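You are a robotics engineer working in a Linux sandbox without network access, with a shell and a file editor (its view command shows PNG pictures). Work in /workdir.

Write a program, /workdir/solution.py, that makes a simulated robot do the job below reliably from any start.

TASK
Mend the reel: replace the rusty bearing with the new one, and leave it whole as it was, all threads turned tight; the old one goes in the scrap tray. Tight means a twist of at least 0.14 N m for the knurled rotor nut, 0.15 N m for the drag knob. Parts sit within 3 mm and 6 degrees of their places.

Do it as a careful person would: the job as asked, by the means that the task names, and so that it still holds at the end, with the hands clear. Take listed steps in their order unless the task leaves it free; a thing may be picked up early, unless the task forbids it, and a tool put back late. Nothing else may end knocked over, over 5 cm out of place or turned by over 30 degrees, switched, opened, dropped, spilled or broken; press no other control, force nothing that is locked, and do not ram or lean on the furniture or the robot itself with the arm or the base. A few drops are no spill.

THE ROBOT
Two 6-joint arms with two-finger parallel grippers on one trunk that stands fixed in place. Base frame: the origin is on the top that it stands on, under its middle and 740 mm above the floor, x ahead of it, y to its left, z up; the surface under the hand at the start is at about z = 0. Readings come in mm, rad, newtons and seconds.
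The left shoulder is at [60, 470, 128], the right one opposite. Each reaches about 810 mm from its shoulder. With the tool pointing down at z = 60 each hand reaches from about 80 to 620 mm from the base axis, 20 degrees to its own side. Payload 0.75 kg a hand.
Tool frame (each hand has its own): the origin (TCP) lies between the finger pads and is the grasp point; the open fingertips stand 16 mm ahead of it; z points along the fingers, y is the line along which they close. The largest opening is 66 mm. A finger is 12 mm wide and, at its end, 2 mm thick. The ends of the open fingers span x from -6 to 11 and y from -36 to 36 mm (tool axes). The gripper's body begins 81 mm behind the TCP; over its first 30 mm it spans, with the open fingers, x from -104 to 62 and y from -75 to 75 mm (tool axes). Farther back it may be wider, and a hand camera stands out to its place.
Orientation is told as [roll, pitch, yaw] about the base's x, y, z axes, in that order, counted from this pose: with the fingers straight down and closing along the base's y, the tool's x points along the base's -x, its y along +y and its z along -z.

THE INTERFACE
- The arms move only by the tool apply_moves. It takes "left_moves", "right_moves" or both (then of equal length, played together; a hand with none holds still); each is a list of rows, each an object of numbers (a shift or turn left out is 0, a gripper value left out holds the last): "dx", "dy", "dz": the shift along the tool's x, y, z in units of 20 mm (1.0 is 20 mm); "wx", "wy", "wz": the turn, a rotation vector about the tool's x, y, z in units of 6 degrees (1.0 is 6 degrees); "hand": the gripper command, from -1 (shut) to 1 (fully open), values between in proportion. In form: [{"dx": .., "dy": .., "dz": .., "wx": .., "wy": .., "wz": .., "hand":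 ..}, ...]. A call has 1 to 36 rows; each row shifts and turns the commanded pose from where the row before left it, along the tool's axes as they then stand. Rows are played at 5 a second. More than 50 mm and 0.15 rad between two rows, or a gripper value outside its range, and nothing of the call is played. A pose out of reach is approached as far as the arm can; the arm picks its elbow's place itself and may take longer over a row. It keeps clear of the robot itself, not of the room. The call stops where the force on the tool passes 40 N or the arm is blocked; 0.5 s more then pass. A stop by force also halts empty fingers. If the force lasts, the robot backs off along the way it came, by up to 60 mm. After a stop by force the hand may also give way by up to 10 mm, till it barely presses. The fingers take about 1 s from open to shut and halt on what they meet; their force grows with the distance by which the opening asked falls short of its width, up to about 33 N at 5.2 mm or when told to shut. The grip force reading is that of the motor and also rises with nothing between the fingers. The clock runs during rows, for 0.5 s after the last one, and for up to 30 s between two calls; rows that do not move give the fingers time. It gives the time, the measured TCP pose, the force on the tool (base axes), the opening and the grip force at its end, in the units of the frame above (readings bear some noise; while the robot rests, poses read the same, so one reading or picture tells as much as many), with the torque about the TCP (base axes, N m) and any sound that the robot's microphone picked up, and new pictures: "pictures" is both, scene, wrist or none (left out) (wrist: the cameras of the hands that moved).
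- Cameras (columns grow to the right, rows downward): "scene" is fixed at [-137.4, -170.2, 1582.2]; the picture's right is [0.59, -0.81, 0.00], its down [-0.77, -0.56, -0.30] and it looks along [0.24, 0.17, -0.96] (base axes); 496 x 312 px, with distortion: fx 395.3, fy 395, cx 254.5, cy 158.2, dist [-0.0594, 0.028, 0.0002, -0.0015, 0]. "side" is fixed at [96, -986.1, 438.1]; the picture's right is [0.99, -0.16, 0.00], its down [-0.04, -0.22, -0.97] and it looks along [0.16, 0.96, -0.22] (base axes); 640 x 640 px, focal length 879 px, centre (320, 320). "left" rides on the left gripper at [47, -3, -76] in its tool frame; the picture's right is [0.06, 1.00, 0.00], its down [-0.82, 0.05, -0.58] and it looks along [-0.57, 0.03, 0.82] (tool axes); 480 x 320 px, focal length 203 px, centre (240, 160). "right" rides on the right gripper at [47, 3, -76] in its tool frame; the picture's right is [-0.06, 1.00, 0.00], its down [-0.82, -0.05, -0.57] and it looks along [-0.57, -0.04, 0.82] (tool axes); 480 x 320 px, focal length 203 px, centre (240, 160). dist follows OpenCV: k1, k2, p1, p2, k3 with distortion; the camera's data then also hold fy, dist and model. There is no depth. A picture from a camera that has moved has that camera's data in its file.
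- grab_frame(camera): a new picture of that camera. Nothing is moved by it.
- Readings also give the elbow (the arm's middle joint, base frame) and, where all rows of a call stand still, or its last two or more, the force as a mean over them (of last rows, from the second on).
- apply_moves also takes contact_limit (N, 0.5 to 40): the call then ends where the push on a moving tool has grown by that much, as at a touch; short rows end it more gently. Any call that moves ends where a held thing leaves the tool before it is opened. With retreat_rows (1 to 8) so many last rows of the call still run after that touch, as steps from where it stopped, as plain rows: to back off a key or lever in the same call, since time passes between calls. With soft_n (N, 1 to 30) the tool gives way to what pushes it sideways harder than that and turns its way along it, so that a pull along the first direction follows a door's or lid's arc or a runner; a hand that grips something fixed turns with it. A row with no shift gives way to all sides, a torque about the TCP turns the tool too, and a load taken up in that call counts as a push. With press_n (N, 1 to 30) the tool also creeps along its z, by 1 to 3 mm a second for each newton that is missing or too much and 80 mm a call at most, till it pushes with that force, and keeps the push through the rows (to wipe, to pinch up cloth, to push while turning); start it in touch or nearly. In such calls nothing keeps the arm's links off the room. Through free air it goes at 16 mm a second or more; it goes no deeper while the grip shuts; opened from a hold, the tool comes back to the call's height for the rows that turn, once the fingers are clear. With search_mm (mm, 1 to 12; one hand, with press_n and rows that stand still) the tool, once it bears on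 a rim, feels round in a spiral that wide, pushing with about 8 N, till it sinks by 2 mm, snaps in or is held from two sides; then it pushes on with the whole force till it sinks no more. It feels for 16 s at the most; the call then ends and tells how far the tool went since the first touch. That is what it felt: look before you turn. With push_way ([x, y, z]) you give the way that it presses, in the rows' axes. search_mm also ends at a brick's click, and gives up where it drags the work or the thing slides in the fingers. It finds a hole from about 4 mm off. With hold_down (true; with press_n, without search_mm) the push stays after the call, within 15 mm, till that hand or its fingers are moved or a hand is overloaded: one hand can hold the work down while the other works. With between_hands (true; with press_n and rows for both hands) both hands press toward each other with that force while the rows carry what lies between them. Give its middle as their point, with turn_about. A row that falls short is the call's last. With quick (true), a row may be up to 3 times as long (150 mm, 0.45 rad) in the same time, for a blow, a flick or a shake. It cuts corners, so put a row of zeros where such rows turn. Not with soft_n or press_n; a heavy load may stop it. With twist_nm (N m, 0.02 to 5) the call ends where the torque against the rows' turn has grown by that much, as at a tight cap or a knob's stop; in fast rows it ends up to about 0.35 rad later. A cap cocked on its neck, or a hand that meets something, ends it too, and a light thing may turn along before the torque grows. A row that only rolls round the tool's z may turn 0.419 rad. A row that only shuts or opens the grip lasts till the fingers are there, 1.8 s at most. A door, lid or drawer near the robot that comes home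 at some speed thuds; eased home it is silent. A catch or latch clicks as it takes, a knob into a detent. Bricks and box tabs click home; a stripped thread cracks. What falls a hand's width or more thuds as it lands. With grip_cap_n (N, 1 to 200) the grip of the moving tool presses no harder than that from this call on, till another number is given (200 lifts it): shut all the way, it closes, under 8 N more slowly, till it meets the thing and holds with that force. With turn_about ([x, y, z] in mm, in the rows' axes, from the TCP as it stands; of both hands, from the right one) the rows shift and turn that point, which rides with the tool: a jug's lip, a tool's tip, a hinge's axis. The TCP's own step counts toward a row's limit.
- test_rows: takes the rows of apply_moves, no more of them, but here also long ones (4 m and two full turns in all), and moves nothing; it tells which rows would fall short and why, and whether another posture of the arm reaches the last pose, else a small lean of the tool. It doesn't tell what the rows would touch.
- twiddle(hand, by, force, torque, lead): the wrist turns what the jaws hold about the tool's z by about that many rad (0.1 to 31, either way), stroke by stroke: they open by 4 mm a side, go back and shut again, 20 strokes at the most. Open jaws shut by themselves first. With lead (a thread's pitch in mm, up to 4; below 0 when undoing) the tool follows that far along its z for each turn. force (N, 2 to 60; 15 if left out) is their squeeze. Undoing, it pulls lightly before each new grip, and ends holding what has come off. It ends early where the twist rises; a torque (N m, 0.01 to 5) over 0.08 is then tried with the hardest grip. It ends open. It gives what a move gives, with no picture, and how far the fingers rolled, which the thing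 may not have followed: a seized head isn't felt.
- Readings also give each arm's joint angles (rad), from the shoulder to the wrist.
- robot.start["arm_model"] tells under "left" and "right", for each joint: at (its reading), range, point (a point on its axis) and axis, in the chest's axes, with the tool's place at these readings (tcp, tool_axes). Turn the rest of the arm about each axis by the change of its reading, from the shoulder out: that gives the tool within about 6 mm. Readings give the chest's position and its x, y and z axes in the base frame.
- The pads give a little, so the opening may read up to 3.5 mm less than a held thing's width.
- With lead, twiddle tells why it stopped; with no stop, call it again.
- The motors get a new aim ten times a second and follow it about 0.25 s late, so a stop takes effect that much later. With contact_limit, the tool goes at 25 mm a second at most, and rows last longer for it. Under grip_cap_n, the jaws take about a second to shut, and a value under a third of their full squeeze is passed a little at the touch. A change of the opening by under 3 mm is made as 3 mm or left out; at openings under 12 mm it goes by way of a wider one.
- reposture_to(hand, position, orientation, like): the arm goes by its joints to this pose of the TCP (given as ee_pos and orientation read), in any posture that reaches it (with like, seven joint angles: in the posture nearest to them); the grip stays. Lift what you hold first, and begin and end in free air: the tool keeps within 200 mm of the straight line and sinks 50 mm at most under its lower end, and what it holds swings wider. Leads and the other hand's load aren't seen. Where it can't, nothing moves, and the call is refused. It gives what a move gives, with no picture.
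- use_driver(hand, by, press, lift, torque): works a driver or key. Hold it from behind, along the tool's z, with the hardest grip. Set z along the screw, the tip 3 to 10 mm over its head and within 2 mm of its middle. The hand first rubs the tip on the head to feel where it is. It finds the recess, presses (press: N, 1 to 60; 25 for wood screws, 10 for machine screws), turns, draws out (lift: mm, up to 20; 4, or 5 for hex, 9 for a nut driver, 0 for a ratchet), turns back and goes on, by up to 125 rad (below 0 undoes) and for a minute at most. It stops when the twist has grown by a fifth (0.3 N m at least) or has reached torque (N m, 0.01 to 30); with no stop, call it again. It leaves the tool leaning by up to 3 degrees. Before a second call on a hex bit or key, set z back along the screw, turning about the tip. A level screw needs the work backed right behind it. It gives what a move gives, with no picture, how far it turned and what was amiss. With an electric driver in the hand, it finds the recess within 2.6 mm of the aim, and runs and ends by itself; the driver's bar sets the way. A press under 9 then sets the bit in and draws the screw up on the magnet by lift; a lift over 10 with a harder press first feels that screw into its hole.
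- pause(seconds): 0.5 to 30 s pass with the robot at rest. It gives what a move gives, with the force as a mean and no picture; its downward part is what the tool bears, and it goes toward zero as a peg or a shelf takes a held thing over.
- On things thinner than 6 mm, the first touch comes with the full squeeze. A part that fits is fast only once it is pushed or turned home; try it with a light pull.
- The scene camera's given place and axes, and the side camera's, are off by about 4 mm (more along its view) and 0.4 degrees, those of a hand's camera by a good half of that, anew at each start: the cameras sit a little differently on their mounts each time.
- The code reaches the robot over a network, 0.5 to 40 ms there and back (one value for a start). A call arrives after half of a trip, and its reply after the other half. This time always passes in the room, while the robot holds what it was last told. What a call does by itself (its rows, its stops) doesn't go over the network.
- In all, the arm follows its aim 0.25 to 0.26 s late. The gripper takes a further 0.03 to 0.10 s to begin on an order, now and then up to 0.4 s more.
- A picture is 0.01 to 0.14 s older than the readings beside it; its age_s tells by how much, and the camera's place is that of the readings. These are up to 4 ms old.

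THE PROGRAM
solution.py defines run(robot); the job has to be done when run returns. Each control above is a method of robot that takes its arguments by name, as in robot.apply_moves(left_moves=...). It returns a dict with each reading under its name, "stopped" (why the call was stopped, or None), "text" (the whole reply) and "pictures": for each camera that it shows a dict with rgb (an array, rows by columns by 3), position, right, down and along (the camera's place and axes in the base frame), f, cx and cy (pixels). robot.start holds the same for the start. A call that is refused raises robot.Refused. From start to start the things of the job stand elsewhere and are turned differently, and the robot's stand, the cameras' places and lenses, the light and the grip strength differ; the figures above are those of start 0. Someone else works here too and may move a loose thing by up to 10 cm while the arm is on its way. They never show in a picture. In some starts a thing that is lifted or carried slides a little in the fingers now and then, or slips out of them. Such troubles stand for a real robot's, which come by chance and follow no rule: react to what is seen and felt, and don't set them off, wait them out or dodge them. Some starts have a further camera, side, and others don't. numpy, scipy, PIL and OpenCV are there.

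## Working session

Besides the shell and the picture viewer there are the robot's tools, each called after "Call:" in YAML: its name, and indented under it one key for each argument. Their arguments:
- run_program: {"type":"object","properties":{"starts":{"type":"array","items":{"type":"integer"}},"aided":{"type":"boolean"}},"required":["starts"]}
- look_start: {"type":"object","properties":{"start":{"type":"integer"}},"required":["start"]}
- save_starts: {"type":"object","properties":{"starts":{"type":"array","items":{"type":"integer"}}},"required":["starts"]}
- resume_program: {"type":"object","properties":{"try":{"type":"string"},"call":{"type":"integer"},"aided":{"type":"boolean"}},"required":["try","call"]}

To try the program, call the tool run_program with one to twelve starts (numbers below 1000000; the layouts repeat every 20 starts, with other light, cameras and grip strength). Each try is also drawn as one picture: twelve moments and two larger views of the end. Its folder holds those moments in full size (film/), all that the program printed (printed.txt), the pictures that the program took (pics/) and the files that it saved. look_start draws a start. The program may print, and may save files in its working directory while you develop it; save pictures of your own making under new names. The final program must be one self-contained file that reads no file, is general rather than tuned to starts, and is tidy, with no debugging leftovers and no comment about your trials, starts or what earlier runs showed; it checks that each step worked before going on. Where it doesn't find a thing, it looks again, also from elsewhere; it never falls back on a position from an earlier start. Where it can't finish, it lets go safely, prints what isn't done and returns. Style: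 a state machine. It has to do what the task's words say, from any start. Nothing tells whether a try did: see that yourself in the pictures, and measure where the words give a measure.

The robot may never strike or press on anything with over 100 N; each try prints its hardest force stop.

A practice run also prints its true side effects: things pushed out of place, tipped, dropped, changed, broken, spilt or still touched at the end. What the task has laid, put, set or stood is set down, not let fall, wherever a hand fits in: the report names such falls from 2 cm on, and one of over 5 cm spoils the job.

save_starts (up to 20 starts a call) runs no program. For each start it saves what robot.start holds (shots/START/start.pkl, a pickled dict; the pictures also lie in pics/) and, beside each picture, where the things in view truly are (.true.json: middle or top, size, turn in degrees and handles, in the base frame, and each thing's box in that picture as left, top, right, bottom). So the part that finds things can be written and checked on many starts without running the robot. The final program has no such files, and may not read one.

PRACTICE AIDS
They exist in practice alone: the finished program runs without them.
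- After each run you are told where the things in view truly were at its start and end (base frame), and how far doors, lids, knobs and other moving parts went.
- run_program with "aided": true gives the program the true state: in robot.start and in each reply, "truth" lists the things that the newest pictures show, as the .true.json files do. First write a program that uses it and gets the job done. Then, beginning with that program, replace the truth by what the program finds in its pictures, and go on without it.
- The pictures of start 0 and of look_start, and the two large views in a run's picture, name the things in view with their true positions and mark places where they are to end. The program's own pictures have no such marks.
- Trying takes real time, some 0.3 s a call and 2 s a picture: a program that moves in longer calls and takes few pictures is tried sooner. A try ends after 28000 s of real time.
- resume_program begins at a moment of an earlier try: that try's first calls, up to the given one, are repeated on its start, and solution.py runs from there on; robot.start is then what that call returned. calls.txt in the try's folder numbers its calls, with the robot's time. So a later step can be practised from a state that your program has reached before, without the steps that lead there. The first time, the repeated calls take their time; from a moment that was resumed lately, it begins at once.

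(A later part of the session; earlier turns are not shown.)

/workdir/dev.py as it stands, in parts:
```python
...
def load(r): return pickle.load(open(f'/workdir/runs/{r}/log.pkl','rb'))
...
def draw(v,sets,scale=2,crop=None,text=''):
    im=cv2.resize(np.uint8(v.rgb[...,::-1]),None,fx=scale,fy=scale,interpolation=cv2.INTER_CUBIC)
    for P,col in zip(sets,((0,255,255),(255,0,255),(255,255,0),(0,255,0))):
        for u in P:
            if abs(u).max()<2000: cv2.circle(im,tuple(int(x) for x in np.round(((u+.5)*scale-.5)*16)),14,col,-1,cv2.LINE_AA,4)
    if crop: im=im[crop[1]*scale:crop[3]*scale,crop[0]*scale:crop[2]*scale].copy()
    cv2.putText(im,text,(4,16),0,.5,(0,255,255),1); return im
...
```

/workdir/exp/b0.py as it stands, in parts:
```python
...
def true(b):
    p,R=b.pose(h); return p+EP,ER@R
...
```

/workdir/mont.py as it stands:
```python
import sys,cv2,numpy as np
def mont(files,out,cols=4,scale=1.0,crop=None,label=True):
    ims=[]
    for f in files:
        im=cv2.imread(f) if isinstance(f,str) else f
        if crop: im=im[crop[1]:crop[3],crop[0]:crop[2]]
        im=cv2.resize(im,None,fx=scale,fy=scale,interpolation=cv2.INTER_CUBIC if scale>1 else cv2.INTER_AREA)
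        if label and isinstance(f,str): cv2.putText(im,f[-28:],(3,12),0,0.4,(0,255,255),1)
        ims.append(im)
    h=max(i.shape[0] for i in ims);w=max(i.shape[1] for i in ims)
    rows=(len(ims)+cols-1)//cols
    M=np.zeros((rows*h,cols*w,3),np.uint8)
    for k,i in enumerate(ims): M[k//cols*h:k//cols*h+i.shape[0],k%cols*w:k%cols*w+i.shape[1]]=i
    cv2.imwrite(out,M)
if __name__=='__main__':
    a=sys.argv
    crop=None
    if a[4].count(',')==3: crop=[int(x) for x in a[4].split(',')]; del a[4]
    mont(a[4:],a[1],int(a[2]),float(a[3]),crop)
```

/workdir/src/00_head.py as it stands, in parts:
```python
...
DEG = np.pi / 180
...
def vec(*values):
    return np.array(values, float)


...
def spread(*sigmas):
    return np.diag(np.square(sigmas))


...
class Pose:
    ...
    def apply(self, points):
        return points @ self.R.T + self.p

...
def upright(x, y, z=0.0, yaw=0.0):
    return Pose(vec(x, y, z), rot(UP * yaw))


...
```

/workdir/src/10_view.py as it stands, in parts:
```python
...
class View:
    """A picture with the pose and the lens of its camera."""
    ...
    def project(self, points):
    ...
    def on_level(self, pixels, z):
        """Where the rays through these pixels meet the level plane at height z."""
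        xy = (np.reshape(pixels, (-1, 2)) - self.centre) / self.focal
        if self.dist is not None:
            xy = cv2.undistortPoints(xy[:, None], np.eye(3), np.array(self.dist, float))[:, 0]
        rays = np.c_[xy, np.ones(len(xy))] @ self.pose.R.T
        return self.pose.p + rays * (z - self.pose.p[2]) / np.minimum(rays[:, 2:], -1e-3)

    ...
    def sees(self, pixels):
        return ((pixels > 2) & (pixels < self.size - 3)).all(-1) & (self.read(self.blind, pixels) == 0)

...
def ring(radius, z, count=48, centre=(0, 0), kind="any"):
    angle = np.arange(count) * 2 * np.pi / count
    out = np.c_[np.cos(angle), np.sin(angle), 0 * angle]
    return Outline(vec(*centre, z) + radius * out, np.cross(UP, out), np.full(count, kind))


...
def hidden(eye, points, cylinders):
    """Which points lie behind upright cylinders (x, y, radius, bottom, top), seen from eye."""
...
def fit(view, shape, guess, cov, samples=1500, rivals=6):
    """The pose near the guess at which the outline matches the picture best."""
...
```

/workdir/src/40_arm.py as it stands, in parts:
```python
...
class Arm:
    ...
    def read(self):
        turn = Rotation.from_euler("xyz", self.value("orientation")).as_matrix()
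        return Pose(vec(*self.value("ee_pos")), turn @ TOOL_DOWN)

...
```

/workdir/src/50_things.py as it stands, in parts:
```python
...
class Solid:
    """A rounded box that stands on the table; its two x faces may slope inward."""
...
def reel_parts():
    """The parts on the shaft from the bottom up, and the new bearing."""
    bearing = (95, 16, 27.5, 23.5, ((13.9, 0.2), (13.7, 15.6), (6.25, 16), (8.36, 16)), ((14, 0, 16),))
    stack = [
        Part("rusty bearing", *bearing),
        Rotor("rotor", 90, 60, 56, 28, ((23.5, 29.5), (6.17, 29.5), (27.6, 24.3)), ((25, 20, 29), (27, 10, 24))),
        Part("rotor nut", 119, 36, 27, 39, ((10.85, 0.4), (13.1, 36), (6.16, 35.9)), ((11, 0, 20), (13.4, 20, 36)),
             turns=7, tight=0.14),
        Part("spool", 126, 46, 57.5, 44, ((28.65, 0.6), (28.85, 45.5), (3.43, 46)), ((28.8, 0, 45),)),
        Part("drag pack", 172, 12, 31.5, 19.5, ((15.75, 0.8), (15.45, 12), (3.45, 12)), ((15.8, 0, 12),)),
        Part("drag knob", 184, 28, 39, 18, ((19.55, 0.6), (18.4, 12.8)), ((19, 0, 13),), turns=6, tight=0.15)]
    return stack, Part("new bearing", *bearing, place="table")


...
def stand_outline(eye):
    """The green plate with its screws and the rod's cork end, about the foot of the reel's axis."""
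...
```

View /workdir/v/a.jpg

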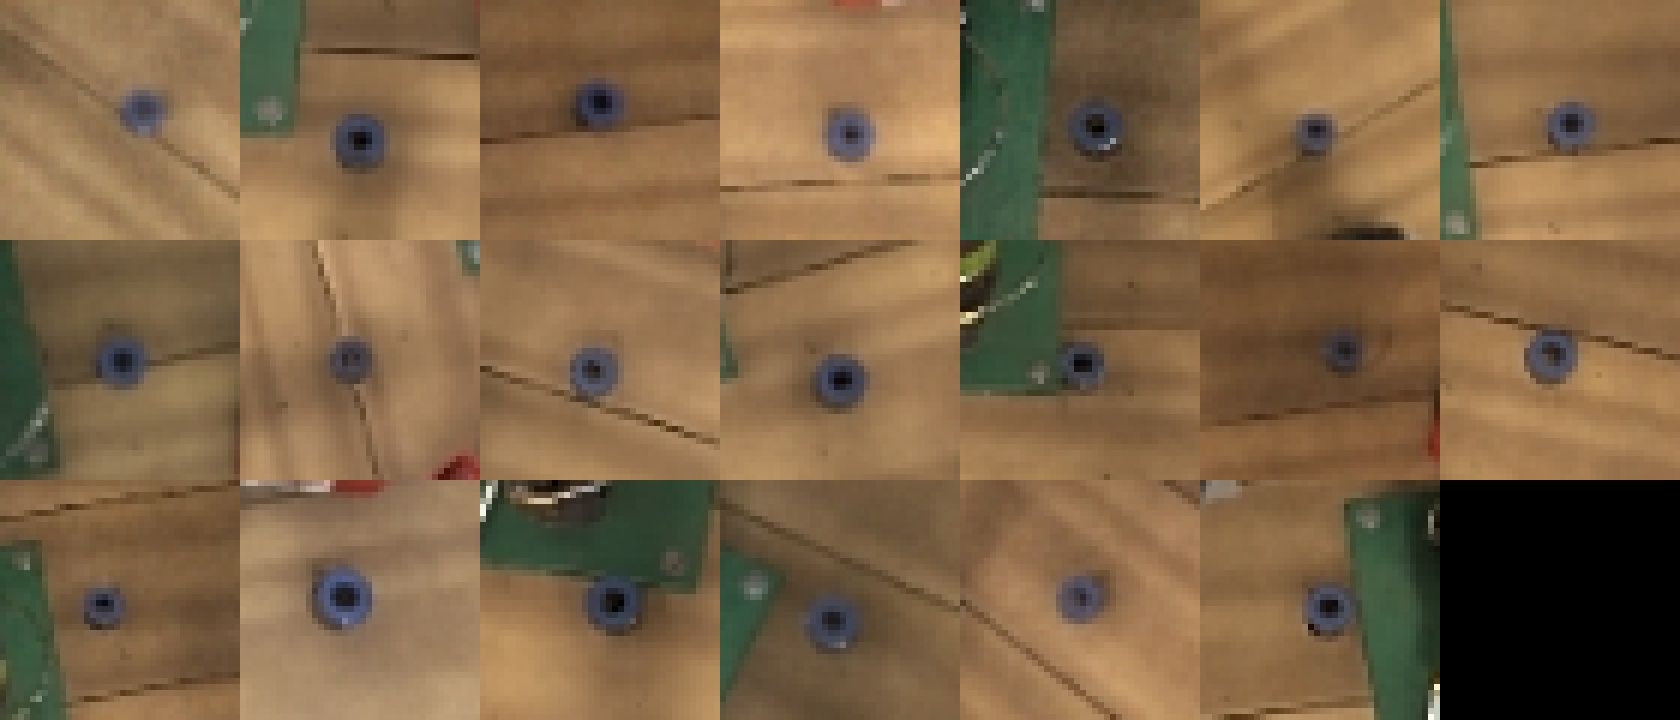

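```bash
cd /workdir; cat > src/55_spot.py <<'E'


# ---------------------------------------------------------------- finding things from afar by their colours

COLOURS = ("other", "dark", "wood", "white", "blue", "red", "green")
WORK_AREA = ((-60, 640), (-560, 680))


def grid(x, y, step, z=0.0):
    """Points that fill a rectangle, edges included, at most a step apart."""
    xs, ys = (np.linspace(low, high, int(np.ceil((high - low) / step)) + 1) for low, high in (x, y))
    return np.array([(a, b, z) for a in xs for b in ys])


def border(x, y, step, z=0.0):
    points = grid(x, y, step, z)
    return points[np.isin(points[:, 0], x) | np.isin(points[:, 1], y)]


def colour_labels(view):
    """Each pixel's place in COLOURS, with the light judged from the table's wood."""
    image = cv2.GaussianBlur(view.rgb, (0, 0), 0.6) + 1
    pixels = view.project(grid((60, 450), (-400, 400), 15))
    table = image[tuple(np.int32(pixels[view.sees(pixels)]).T[::-1])]
    table = table[table[:, 0] > 1.4 * table[:, 2]]
    if len(table) > 20:
        image *= vec(145, 108, 74) / np.median(table, 0)
    red, green, blue = np.moveaxis(image, -1, 0)
    tests = (red < 85, (red > 1.12 * green) & (green > 1.22 * blue), (blue > 120) & (blue > 0.7 * red),
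             (blue > 1.03 * red) & (blue > 45), red > 2.1 * green, (green > 1.2 * red) & (green > 1.1 * blue))
    labels = np.zeros(red.shape, int)
    for label, test in enumerate(tests, 1):
        labels[test] = label
    return labels * (view.blind == 0)


@dataclass
class Pattern:
    """How a thing looks from afar: groups of its points, each with what the colours there count."""
    colour: str
    groups: list
    enough: float

    def score(self, view, labels, places):
        turns = Rotation.from_euler("z", places[:, 2:]).as_matrix().transpose(0, 2, 1)
        total = 0
        for points, counts in self.groups:
            seen = view.read(labels, view.project(points @ turns + (places * [1, 1, 0])[:, None]))
            total = total + np.array([counts.get(colour, 0) for colour in COLOURS])[seen].mean(1)
        return total

    def spot(self, view):
        """The upright pose on the table that suits the picture best, or None."""
        labels, random = colour_labels(view), np.random.default_rng(0)
        points = self.groups[0][0]
        seeds = view.on_level(np.argwhere(labels == COLOURS.index(self.colour))[:, ::-1], points[:, 2].mean())
        low, high = np.transpose(WORK_AREA)
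        seeds = seeds[((seeds[:, :2] > low) & (seeds[:, :2] < high)).all(1)]
        if not len(seeds):
            return None
        places = np.c_[random.choice(seeds, 4000)[:, :2], random.uniform(-np.pi, np.pi, 4000)]
        size = np.ptp(points[:, 1])
        for scatter in (0.2, 0.12, 0.07, 0.04, 0.02, 0.01):
            best = places[np.argsort(-self.score(view, labels, places))[:50]]
            noise = random.standard_normal((1000, 3)) * vec(size, size, 2) * scatter
            places = np.r_[best, np.tile(best, (20, 1)) + noise]
        scores = self.score(view, labels, places)
        x, y, yaw = places[scores.argmax()]
        self.last = scores.max()
        return upright(x, y, 0, yaw) if scores.max() > self.enough else None


def leaflet_face(points):
    """Points on the leaflet's sloping face, from their distances up it and across it."""
    up, across, _ = points.T
    return np.c_[LEAFLET_FRONT + up * np.cos(LEAFLET_SLOPE), across, up * np.sin(LEAFLET_SLOPE)]


def leaflet_solids(leaflet):
    return [Solid(leaflet, (LEAFLET_FRONT, 97), (-210, 210), 4, 268, (1 / np.tan(LEAFLET_SLOPE), 0.15))]


LEAFLET_FRONT, LEAFLET_SLOPE = -96.0, 62 * DEG
PATTERNS = {
    "reel": Pattern("green", [(grid((-33, 123), (-58, 58), 12, 6), {"green": 1, "wood": -0.5}),
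                              (border((-45, 136), (-70, 70), 10, 4), {"green": -1}),
                              (grid((-15, 15), (-15, 15), 10, 195), {"dark": 0.2, "green": -0.2}),
                              (grid((93, 107), (-7, 7), 7, CORK[2]), {"wood": 0.2, "green": -0.2})], 0.5),
    "tray": Pattern("red", [(grid((-55, 55), (-45, 45), 10, 24), {"red": 1}),
                            (border((-67, 67), (-57, 57), 10, 24), {"red": -0.7})], 0.6),
    "new bearing": Pattern("blue", [(ring(9, 16, 16).points, {"blue": 1}),
                                    (ring(24, 4, 24).points, {"wood": 1, "green": 0.8, "red": 0.8, "blue": -1})], 1.2),
    "leaflet": Pattern("white", [(leaflet_face(grid((8, 289), (-202, 202), 25)), {"white": 1, "wood": -1}),
                                 (leaflet_face(border((-10, 307), (-220, 220), 16)), {"white": -0.5})], 0.25)}
E
cat > d3.py <<'E'
from dev import *
import json
ims=[]
for k in range(20):
    s=pickle.load(open(f'shots/{k}/start.pkl','rb')); v=View(s['pictures'][sys.argv[1] if len(sys.argv)>1 else 'scene']); T={}
    for f in glob.glob(f'/workdir/shots/{k}/pics/*.true.json'):
        for t in json.load(open(f))['things']: T[t['name']]=t
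    t0=time.time(); out=[]; sets=[]
    for n,tn,dy in (('reel','drag knob',90),('tray','scrap tray inside',0),('new bearing','new bearing',0),('leaflet','leaflet',90)):
        P=PATTERNS[n]; P.last=0; p=P.spot(v); t=T.get(tn)
        if p is None: out.append('%s none %.2f'%(n,P.last)); continue
        e=''
        if t:
            c=t.get('centre',t.get('top')); a=np.degrees(np.arctan2(p.R[1,0],p.R[0,0]))-t['yaw']-dy; m=180 if n=='tray' else 360
            e='%4.0f %4.0f %4.0f'%(*(p.p[:2]-c[:2]),(a+m/2)%m-m/2 if n!='new bearing' else 0)
        out.append('%.2f %s'%(P.last,e)); sets.append(v.project(p.apply(P.groups[1][0])))
    print(k,' | '.join(out),'%.1fs'%(time.time()-t0)); ims.append(draw(v,sets,1,text=str(k)))
mont(ims,'v/a.jpg',4)
E
python d3.py
```

```text
0 0.82   10  -11    1 | 1.00   16   -8   -1 | 1.50   18   -7    0 | 0.67  0.8s
1 0.84  -10   -1    1 | 1.00   -8    3   -1 | 2.00   -9    0    0 | 0.52  -87  -30 -171 0.7s
2 0.84    9    1    1 | 1.00   11   -1   -1 | 2.00   11   -2    0 | 0.46  -56  -17  166 0.7s
3 0.83  -13   -4   -2 | 0.99   -8   -5   -1 | 1.94   -9   -3    0 | 0.80   -2   -8   -0 0.8s
4 0.90   -1   -5   -3 | 1.00    1   -8   -4 | 2.00    1   -8    0 | 0.68  -44  -20 -152 0.7s
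5 0.63  -11   16   -6 | 1.00   -2   10   -2 | 1.31    1   11    0 | 0.67   87  -19  179 0.7s
6 0.84   -3   -6   -1 | 1.00    2   -6   -4 | 2.00    1   -5    0 | 0.52  106   26 -180 0.8s
7 0.89   -0   -2    0 | 0.97    1   -2   -2 | 2.00    1   -1    0 | 0.81    7   -9    0 0.7sTraceback (most recent call last):
  File "/workdir/d3.py", line 10, in <module>
    P=PATTERNS[n]; P.last=0; p=P.spot(v); t=T.get(tn)
                               ~~~~~~^^^
  File "/workdir/src/55_spot.py", line 56, in spot
    seeds = view.on_level(np.argwhere(labels == COLOURS.index(self.colour))[:, ::-1], points[:, 2].mean())
  File "/workdir/src/10_view.py", line 37, in on_level
    xy = cv2.undistortPoints(xy[:, None], np.eye(3), np.array(self.dist, float))[:, 0]
         ~~~~~~~~~~~~~~~~~~~^^^^^^^^^^^^^^^^^^^^^^^^^^^^^^^^^^^^^^^^^^^^^^^^^^^^
cv2.error: OpenCV(4.12.0) /io/opencv/modules/calib3d/src/undistort.dispatch.cpp:347: error: (-215:Assertion failed) CV_IS_MAT(_src) && CV_IS_MAT(_dst) && (_src->rows == 1 || _src->cols == 1) && (_dst->rows == 1 || _dst->cols == 1) && _src->cols + _src->rows - 1 == _dst->rows + _dst->cols - 1 && (CV_MAT_TYPE(_src->type) == CV_32FC2 || CV_MAT_TYPE(_src->type) == CV_64FC2) && (CV_MAT_TYPE(_dst->type) == CV_32FC2 || CV_MAT_TYPE(_dst->type) == CV_64FC2) in function 'cvUndistortPointsInternal'
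```

View /workdir/v/a.jpg

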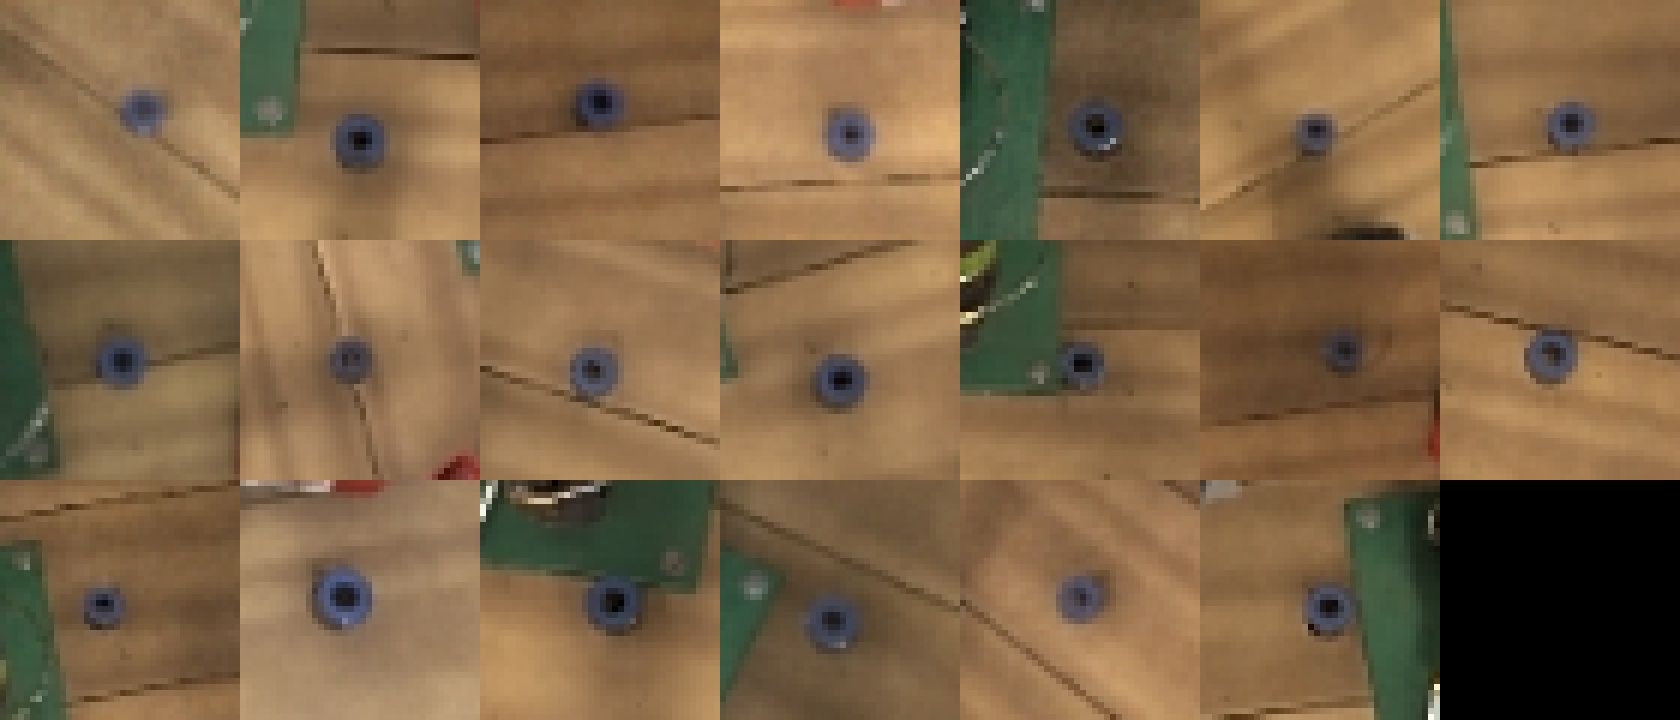

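```bash
cd /workdir; python - <<'E'
s=open('src/55_spot.py').read()
s=s.replace('COLOURS = ("other", "dark", "wood", "white", "blue", "red", "green")','COLOURS = ("other", "dark", "wood", "white", "blue", "red", "green")')
s=s.replace("(blue > 1.03 * red) & (blue > 45)","(blue > 0.92 * red) & (blue > 45) & (red < 125)")
s=s.replace('''    enough: float

''','''    enough: float
    turn: float = np.pi     # how far it may be turned either way

''')
s=s.replace("random.uniform(-np.pi, np.pi, 4000)","random.uniform(-self.turn, self.turn, 4000)")
s=s.replace('{"white": -0.5})], 0.25)}','{"white": -0.5})], 0.25, 60 * DEG)}')
s=s.replace('''        seeds = view.on_level(np.argwhere(labels == COLOURS.index(self.colour))[:, ::-1], points[:, 2].mean())
''','''        pixels = np.r_[np.argwhere(labels == COLOURS.index(self.colour))[:, ::-1], [(0, 0)]]
        seeds = view.on_level(pixels, points[:, 2].mean())
''')
s=s.replace('{"dark": 0.2, "green": -0.2}','{"dark": 0.2, "blue": 0.2, "green": -0.2}')
open('src/55_spot.py','w').write(s)
E
python d3.py
```

```text
0 0.82   10  -11    1 | 1.00   16   -8   -1 | 2.00   14   -6    0 | 0.63  0.8s
1 0.84  -12   -3    1 | 1.00   -8    3   -1 | 2.00   -8    1    0 | 0.51   -7    4   -2 0.7s
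2 0.85    8    3   -3 | 1.00   11   -1   -1 | 2.00   12   -2    0 | 0.52   18    7   -3 0.7s
3 0.83  -13   -5   -1 | 0.99   -8   -5   -1 | 2.00   -8   -5    0 | 0.81   -6  -11    0 0.8s
4 0.90   -3  -10    3 | 1.00    1   -8   -4 | 2.00   -1   -6    0 | 0.67    4   -6   -1 0.7s
5 0.63  -11   16   -6 | 1.00   -2   10   -2 | 1.81   -3    9    0 | 0.51   13   10    1 0.7s
6 0.84   -3   -6   -0 | 1.00    2   -6   -4 | 2.00    0   -5    0 | 0.52   15   -3    2 0.7s
7 0.88    1   -2   -0 | 0.97    1   -2   -2 | 2.00    3   -1    0 | 0.82    8    2   -1 0.7s
8 0.77  -13   -8    6 | 0.95   -4    7   -1 | new bearing none 1.12 | 0.62  0.7s
9 0.85   -7    1   -0 | 1.00   -7    3   -1 | 2.00   -7    2    0 | 0.46  0.7s
10 0.74  -13    2    4 | 0.98   -5    5   -2 | 2.00   -8    4    0 | 0.63    3   -2   -3 0.7s
11 0.83   -6    1   -1 | 0.98   -1    2   -2 | 1.78   -2    2    0 | 0.50  0.7s
12 0.76   -1  -15   -2 | 1.00   10  -16   -3 | 2.00    9  -16    0 | 0.79  0.7s
13 0.86    3    6   -2 | 1.00    5    6   -3 | 2.00    3    5    0 | 0.43  0.7s
14 0.90   -0   14    1 | 1.00   -1   15   -2 | 2.00    2   13    0 | 0.52   12   14   -3 0.7s
15 0.81    5    9   -2 | 0.99    8    7    0 | 2.00    6    9    0 | 0.78   14   -2   -1 0.7s
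16 0.80   -1   -6   -1 | 1.00    2   -5    1 | 1.95    1   -3    0 | 0.38    8   -8    0 0.7s
17 0.81  -12   -3   -3 | 1.00   -8   -3   -1 | 2.00  -13   -0    0 | 0.56  -10   -6   -1 0.7s
18 0.77   -5  -10    7 | 1.00    2    5   -1 | 2.00    3    3    0 | 0.50    2   -3   -0 0.7s
19 0.78   -8   -4   -1 | 1.00   -2   -2   -0 | 1.91   -4   -6    0 | 0.50    6    4   -4 0.7s
```

View /workdir/v/a.jpg

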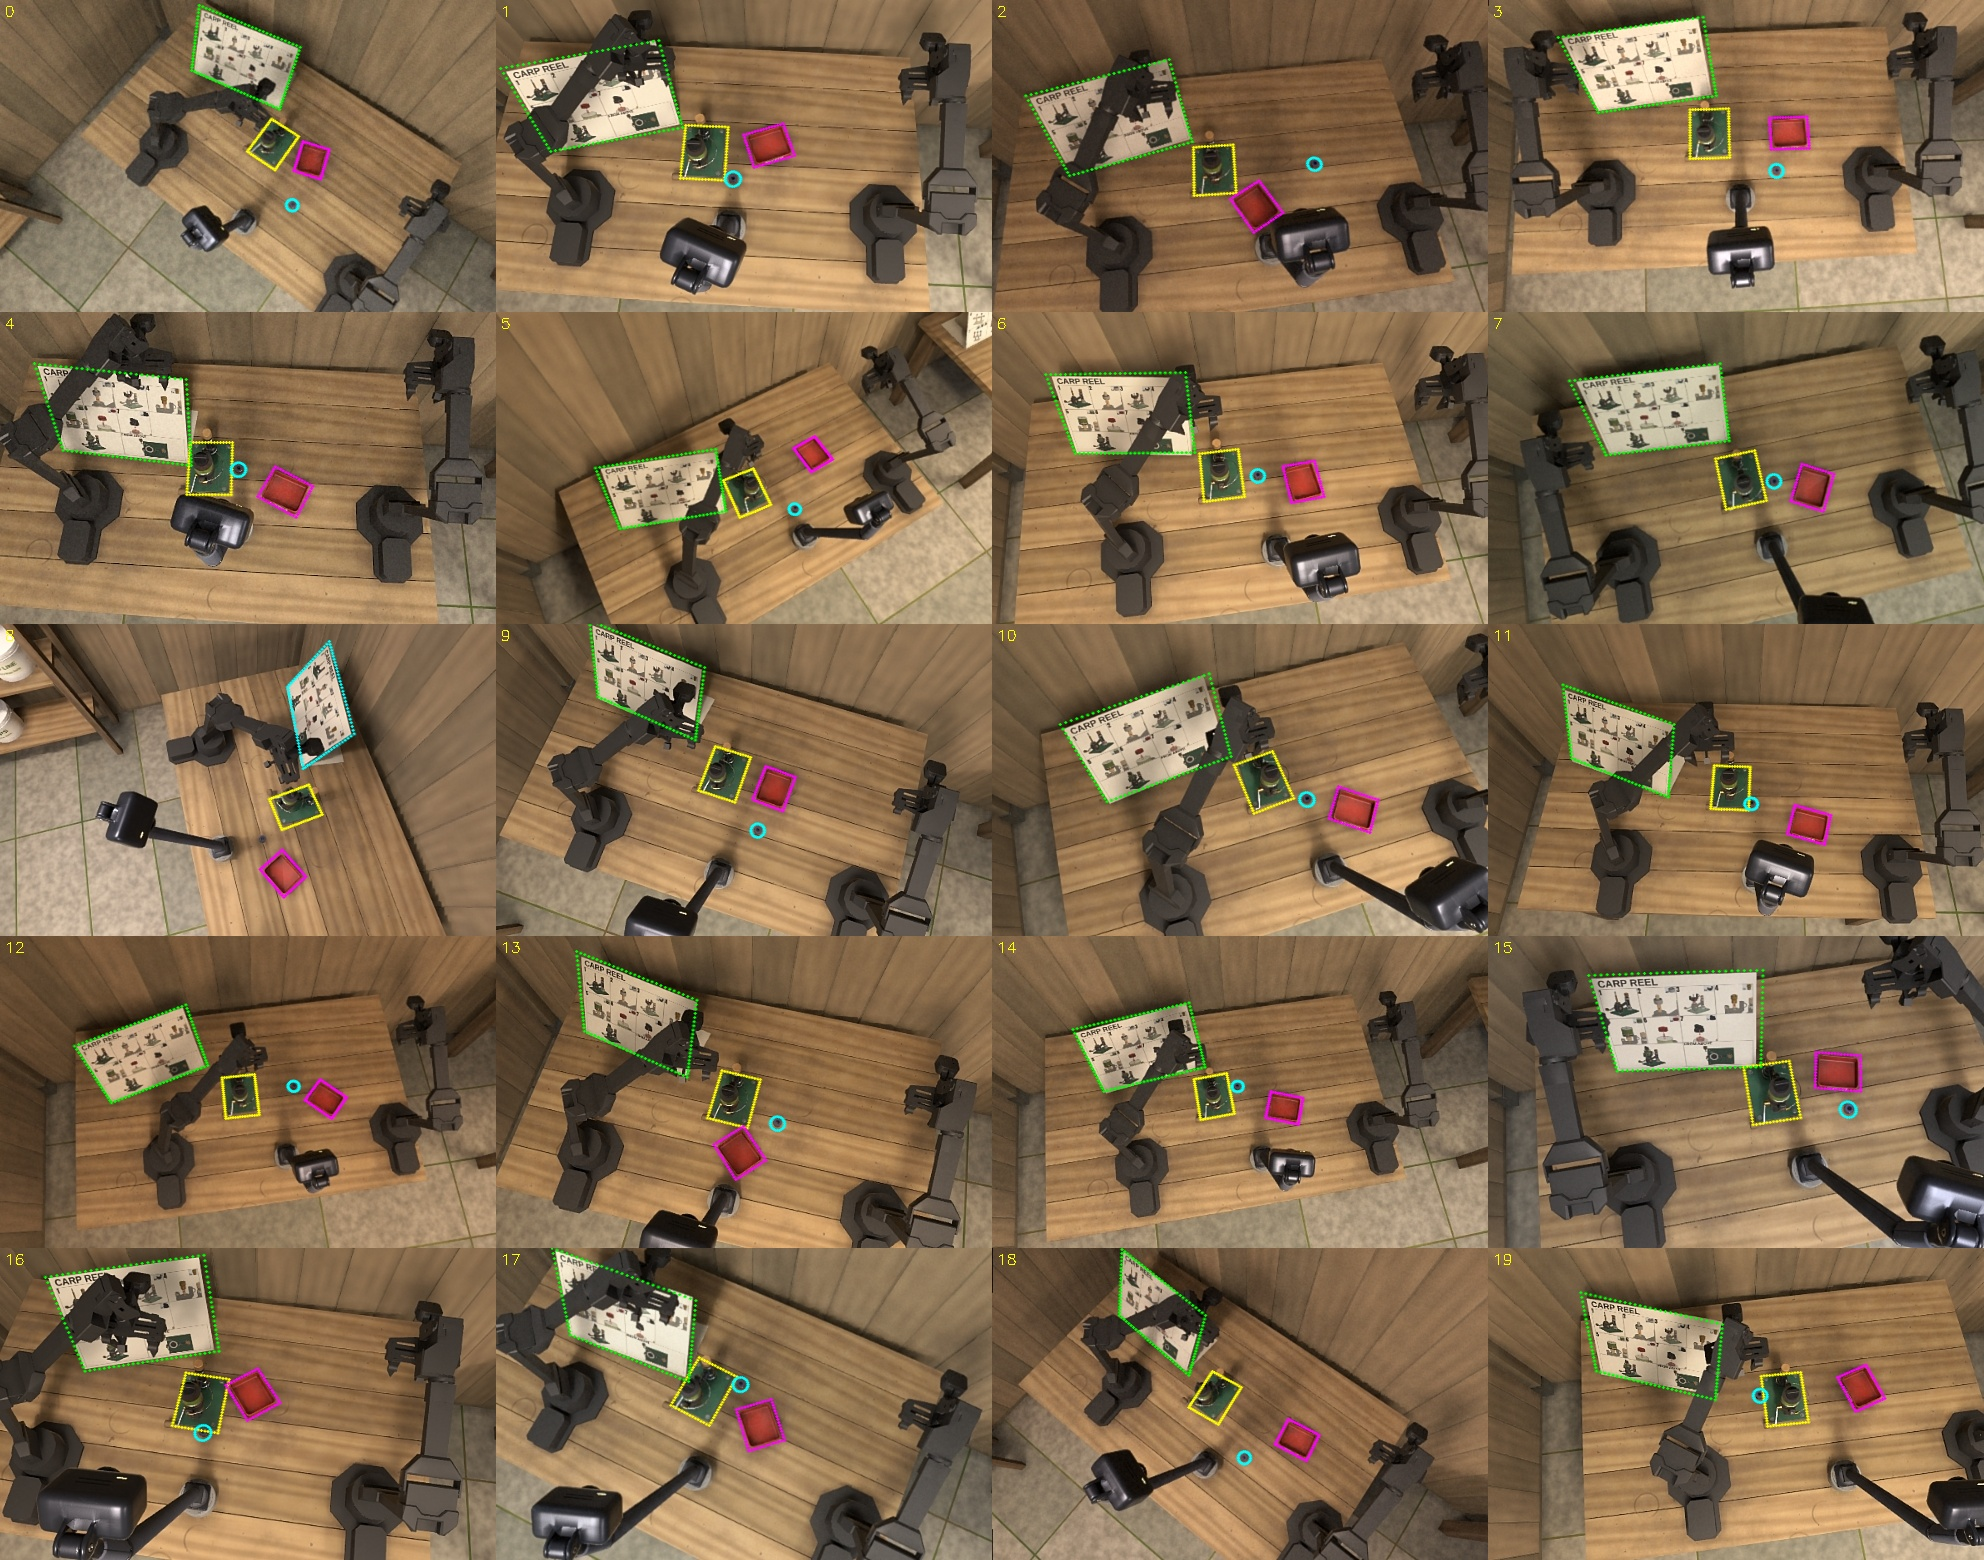

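```bash
cd /workdir; python - <<'E'
s=open('src/55_spot.py').read()
s=s.replace('COLOURS = ("other", "dark", "wood", "white", "blue", "red", "green")','COLOURS = ("other", "dark", "wood", "white", "grey", "blue", "red", "green")')
s=s.replace('''             (blue > 0.92 * red) & (blue > 45) & (red < 125), red''','''             (blue > 0.75 * red) & (red < 125), (blue > 1.05 * red) & (blue > 45),
             red''')
s=s.replace('{"dark": 0.2, "blue": 0.2, "green": -0.2}','{"dark": 0.2, "grey": 0.2, "blue": 0.2, "green": -0.2}')
s=s.replace('''Pattern("blue", [(ring(9, 16, 16).points, {"blue": 1}),''','''Pattern("grey", [(ring(9, 16, 16).points, {"blue": 1, "grey": 0.7}),''')
s=s.replace('"blue": -1})], 1.2)','"grey": -1})], 1.3)')
open('src/55_spot.py','w').write(s)
s=open('d3.py').read()
s=s.replace("        e=''\n","""        e=''
        if n=='reel':
            f=fit(v,lambda e:(lambda o:o[~hidden(e,o.points,[(0,0,28.5,30,168),(0,0,20,184,212),(100,0,13.5,0,146)])])(stand_outline(e)),p,spread(6,6,.1,1e-4,1e-4,4*DEG),500,4); p=f.pose; out.append('%.2f'%f.support)
""")
open('d3.py','w').write(s)
E
python d3.py
```

```text
0 0.85 | 0.82   15   -8    0 | 1.00   16   -8   -1 | 1.81   16   -9    0 | 0.63  0.9s
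1 0.97 | 0.84  -10    1    1 | 1.00   -8    3   -1 | 2.00   -8    1    0 | 0.51   -7    4   -2 0.8s
2 0.94 | 0.85   11    0    0 | 1.00   11   -1   -1 | 2.00   10   -2    0 | 0.52   18    7   -3 0.9s
3 0.96 | 0.83   -9   -6   -0 | 0.99   -8   -5   -1 | 1.93   -9   -3    0 | 0.81   -6  -11    0 0.8s
4 0.94 | 0.90   -0   -7    0 | 1.00    1   -8   -4 | 2.00    1   -7    0 | 0.67    4   -6   -1 0.8s
5 0.79 | 0.60   88    7 -180 | 1.00   -2   10   -2 | 1.76   -0    6    0 | 0.51   13   10    1 0.9s
6 0.96 | 0.84   -0   -6    0 | 1.00    2   -6   -4 | 2.00    1   -4    0 | 0.52   15   -3    2 0.8s
7 0.94 | 0.88    1   -2   -0 | 0.97    1   -2   -2 | 2.00    1   -1    0 | 0.82    8    2   -1 0.8s
8 0.93 | 0.77   -7    3    0 | 0.95   -4    7   -1 | 1.70   -6    6    0 | 0.62  0.9s
9 0.96 | 0.86   -8    2    0 | 1.00   -7    3   -1 | 1.94   -8    3    0 | 0.46  0.8s
10 0.78 | 0.74   -8    3   -0 | 0.98   -5    5   -2 | 2.00   -8    6    0 | 0.63    3   -2   -3 0.8s
11 0.87 | 0.83   -2    2    0 | 0.98   -1    2   -2 | 1.64   -1   -2    0 | 0.50  0.8s
12 0.74 | 0.76   11  -16   -0 | 1.00   10  -16   -3 | 1.85    7  -18    0 | 0.80  0.8s
13 0.98 | 0.87    4    6   -0 | 1.00    5    6   -3 | 2.00    6    5    0 | 0.43  0.7s
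14 0.95 | 0.89   -0   14   -0 | 1.00   -1   15   -2 | 1.98   -0   15    0 | 0.52   12   14   -3 0.8s
15 0.96 | 0.80    6    6   -0 | 0.99    8    7    0 | 2.00    6    8    0 | 0.78   14   -2   -1 0.8s
16 0.91 | 0.80    2   -5    0 | 1.00    2   -5    1 | 1.94    3   -3    0 | 0.38    8   -8    0 0.8s
17 0.93 | 0.80  -12   -2    0 | 1.00   -8   -3   -1 | 2.00  -13   -1    0 | 0.56  -10   -6   -1 0.9s
18 0.92 | 0.77   -0    3    0 | 1.00    2    5   -1 | 1.91    3    3    0 | 0.50    2   -3   -0 0.8s
19 0.96 | 0.78   -2   -3   -0 | 1.00   -2   -2   -0 | 1.91   -2   -6    0 | 0.50    6    4   -4 0.8s
```

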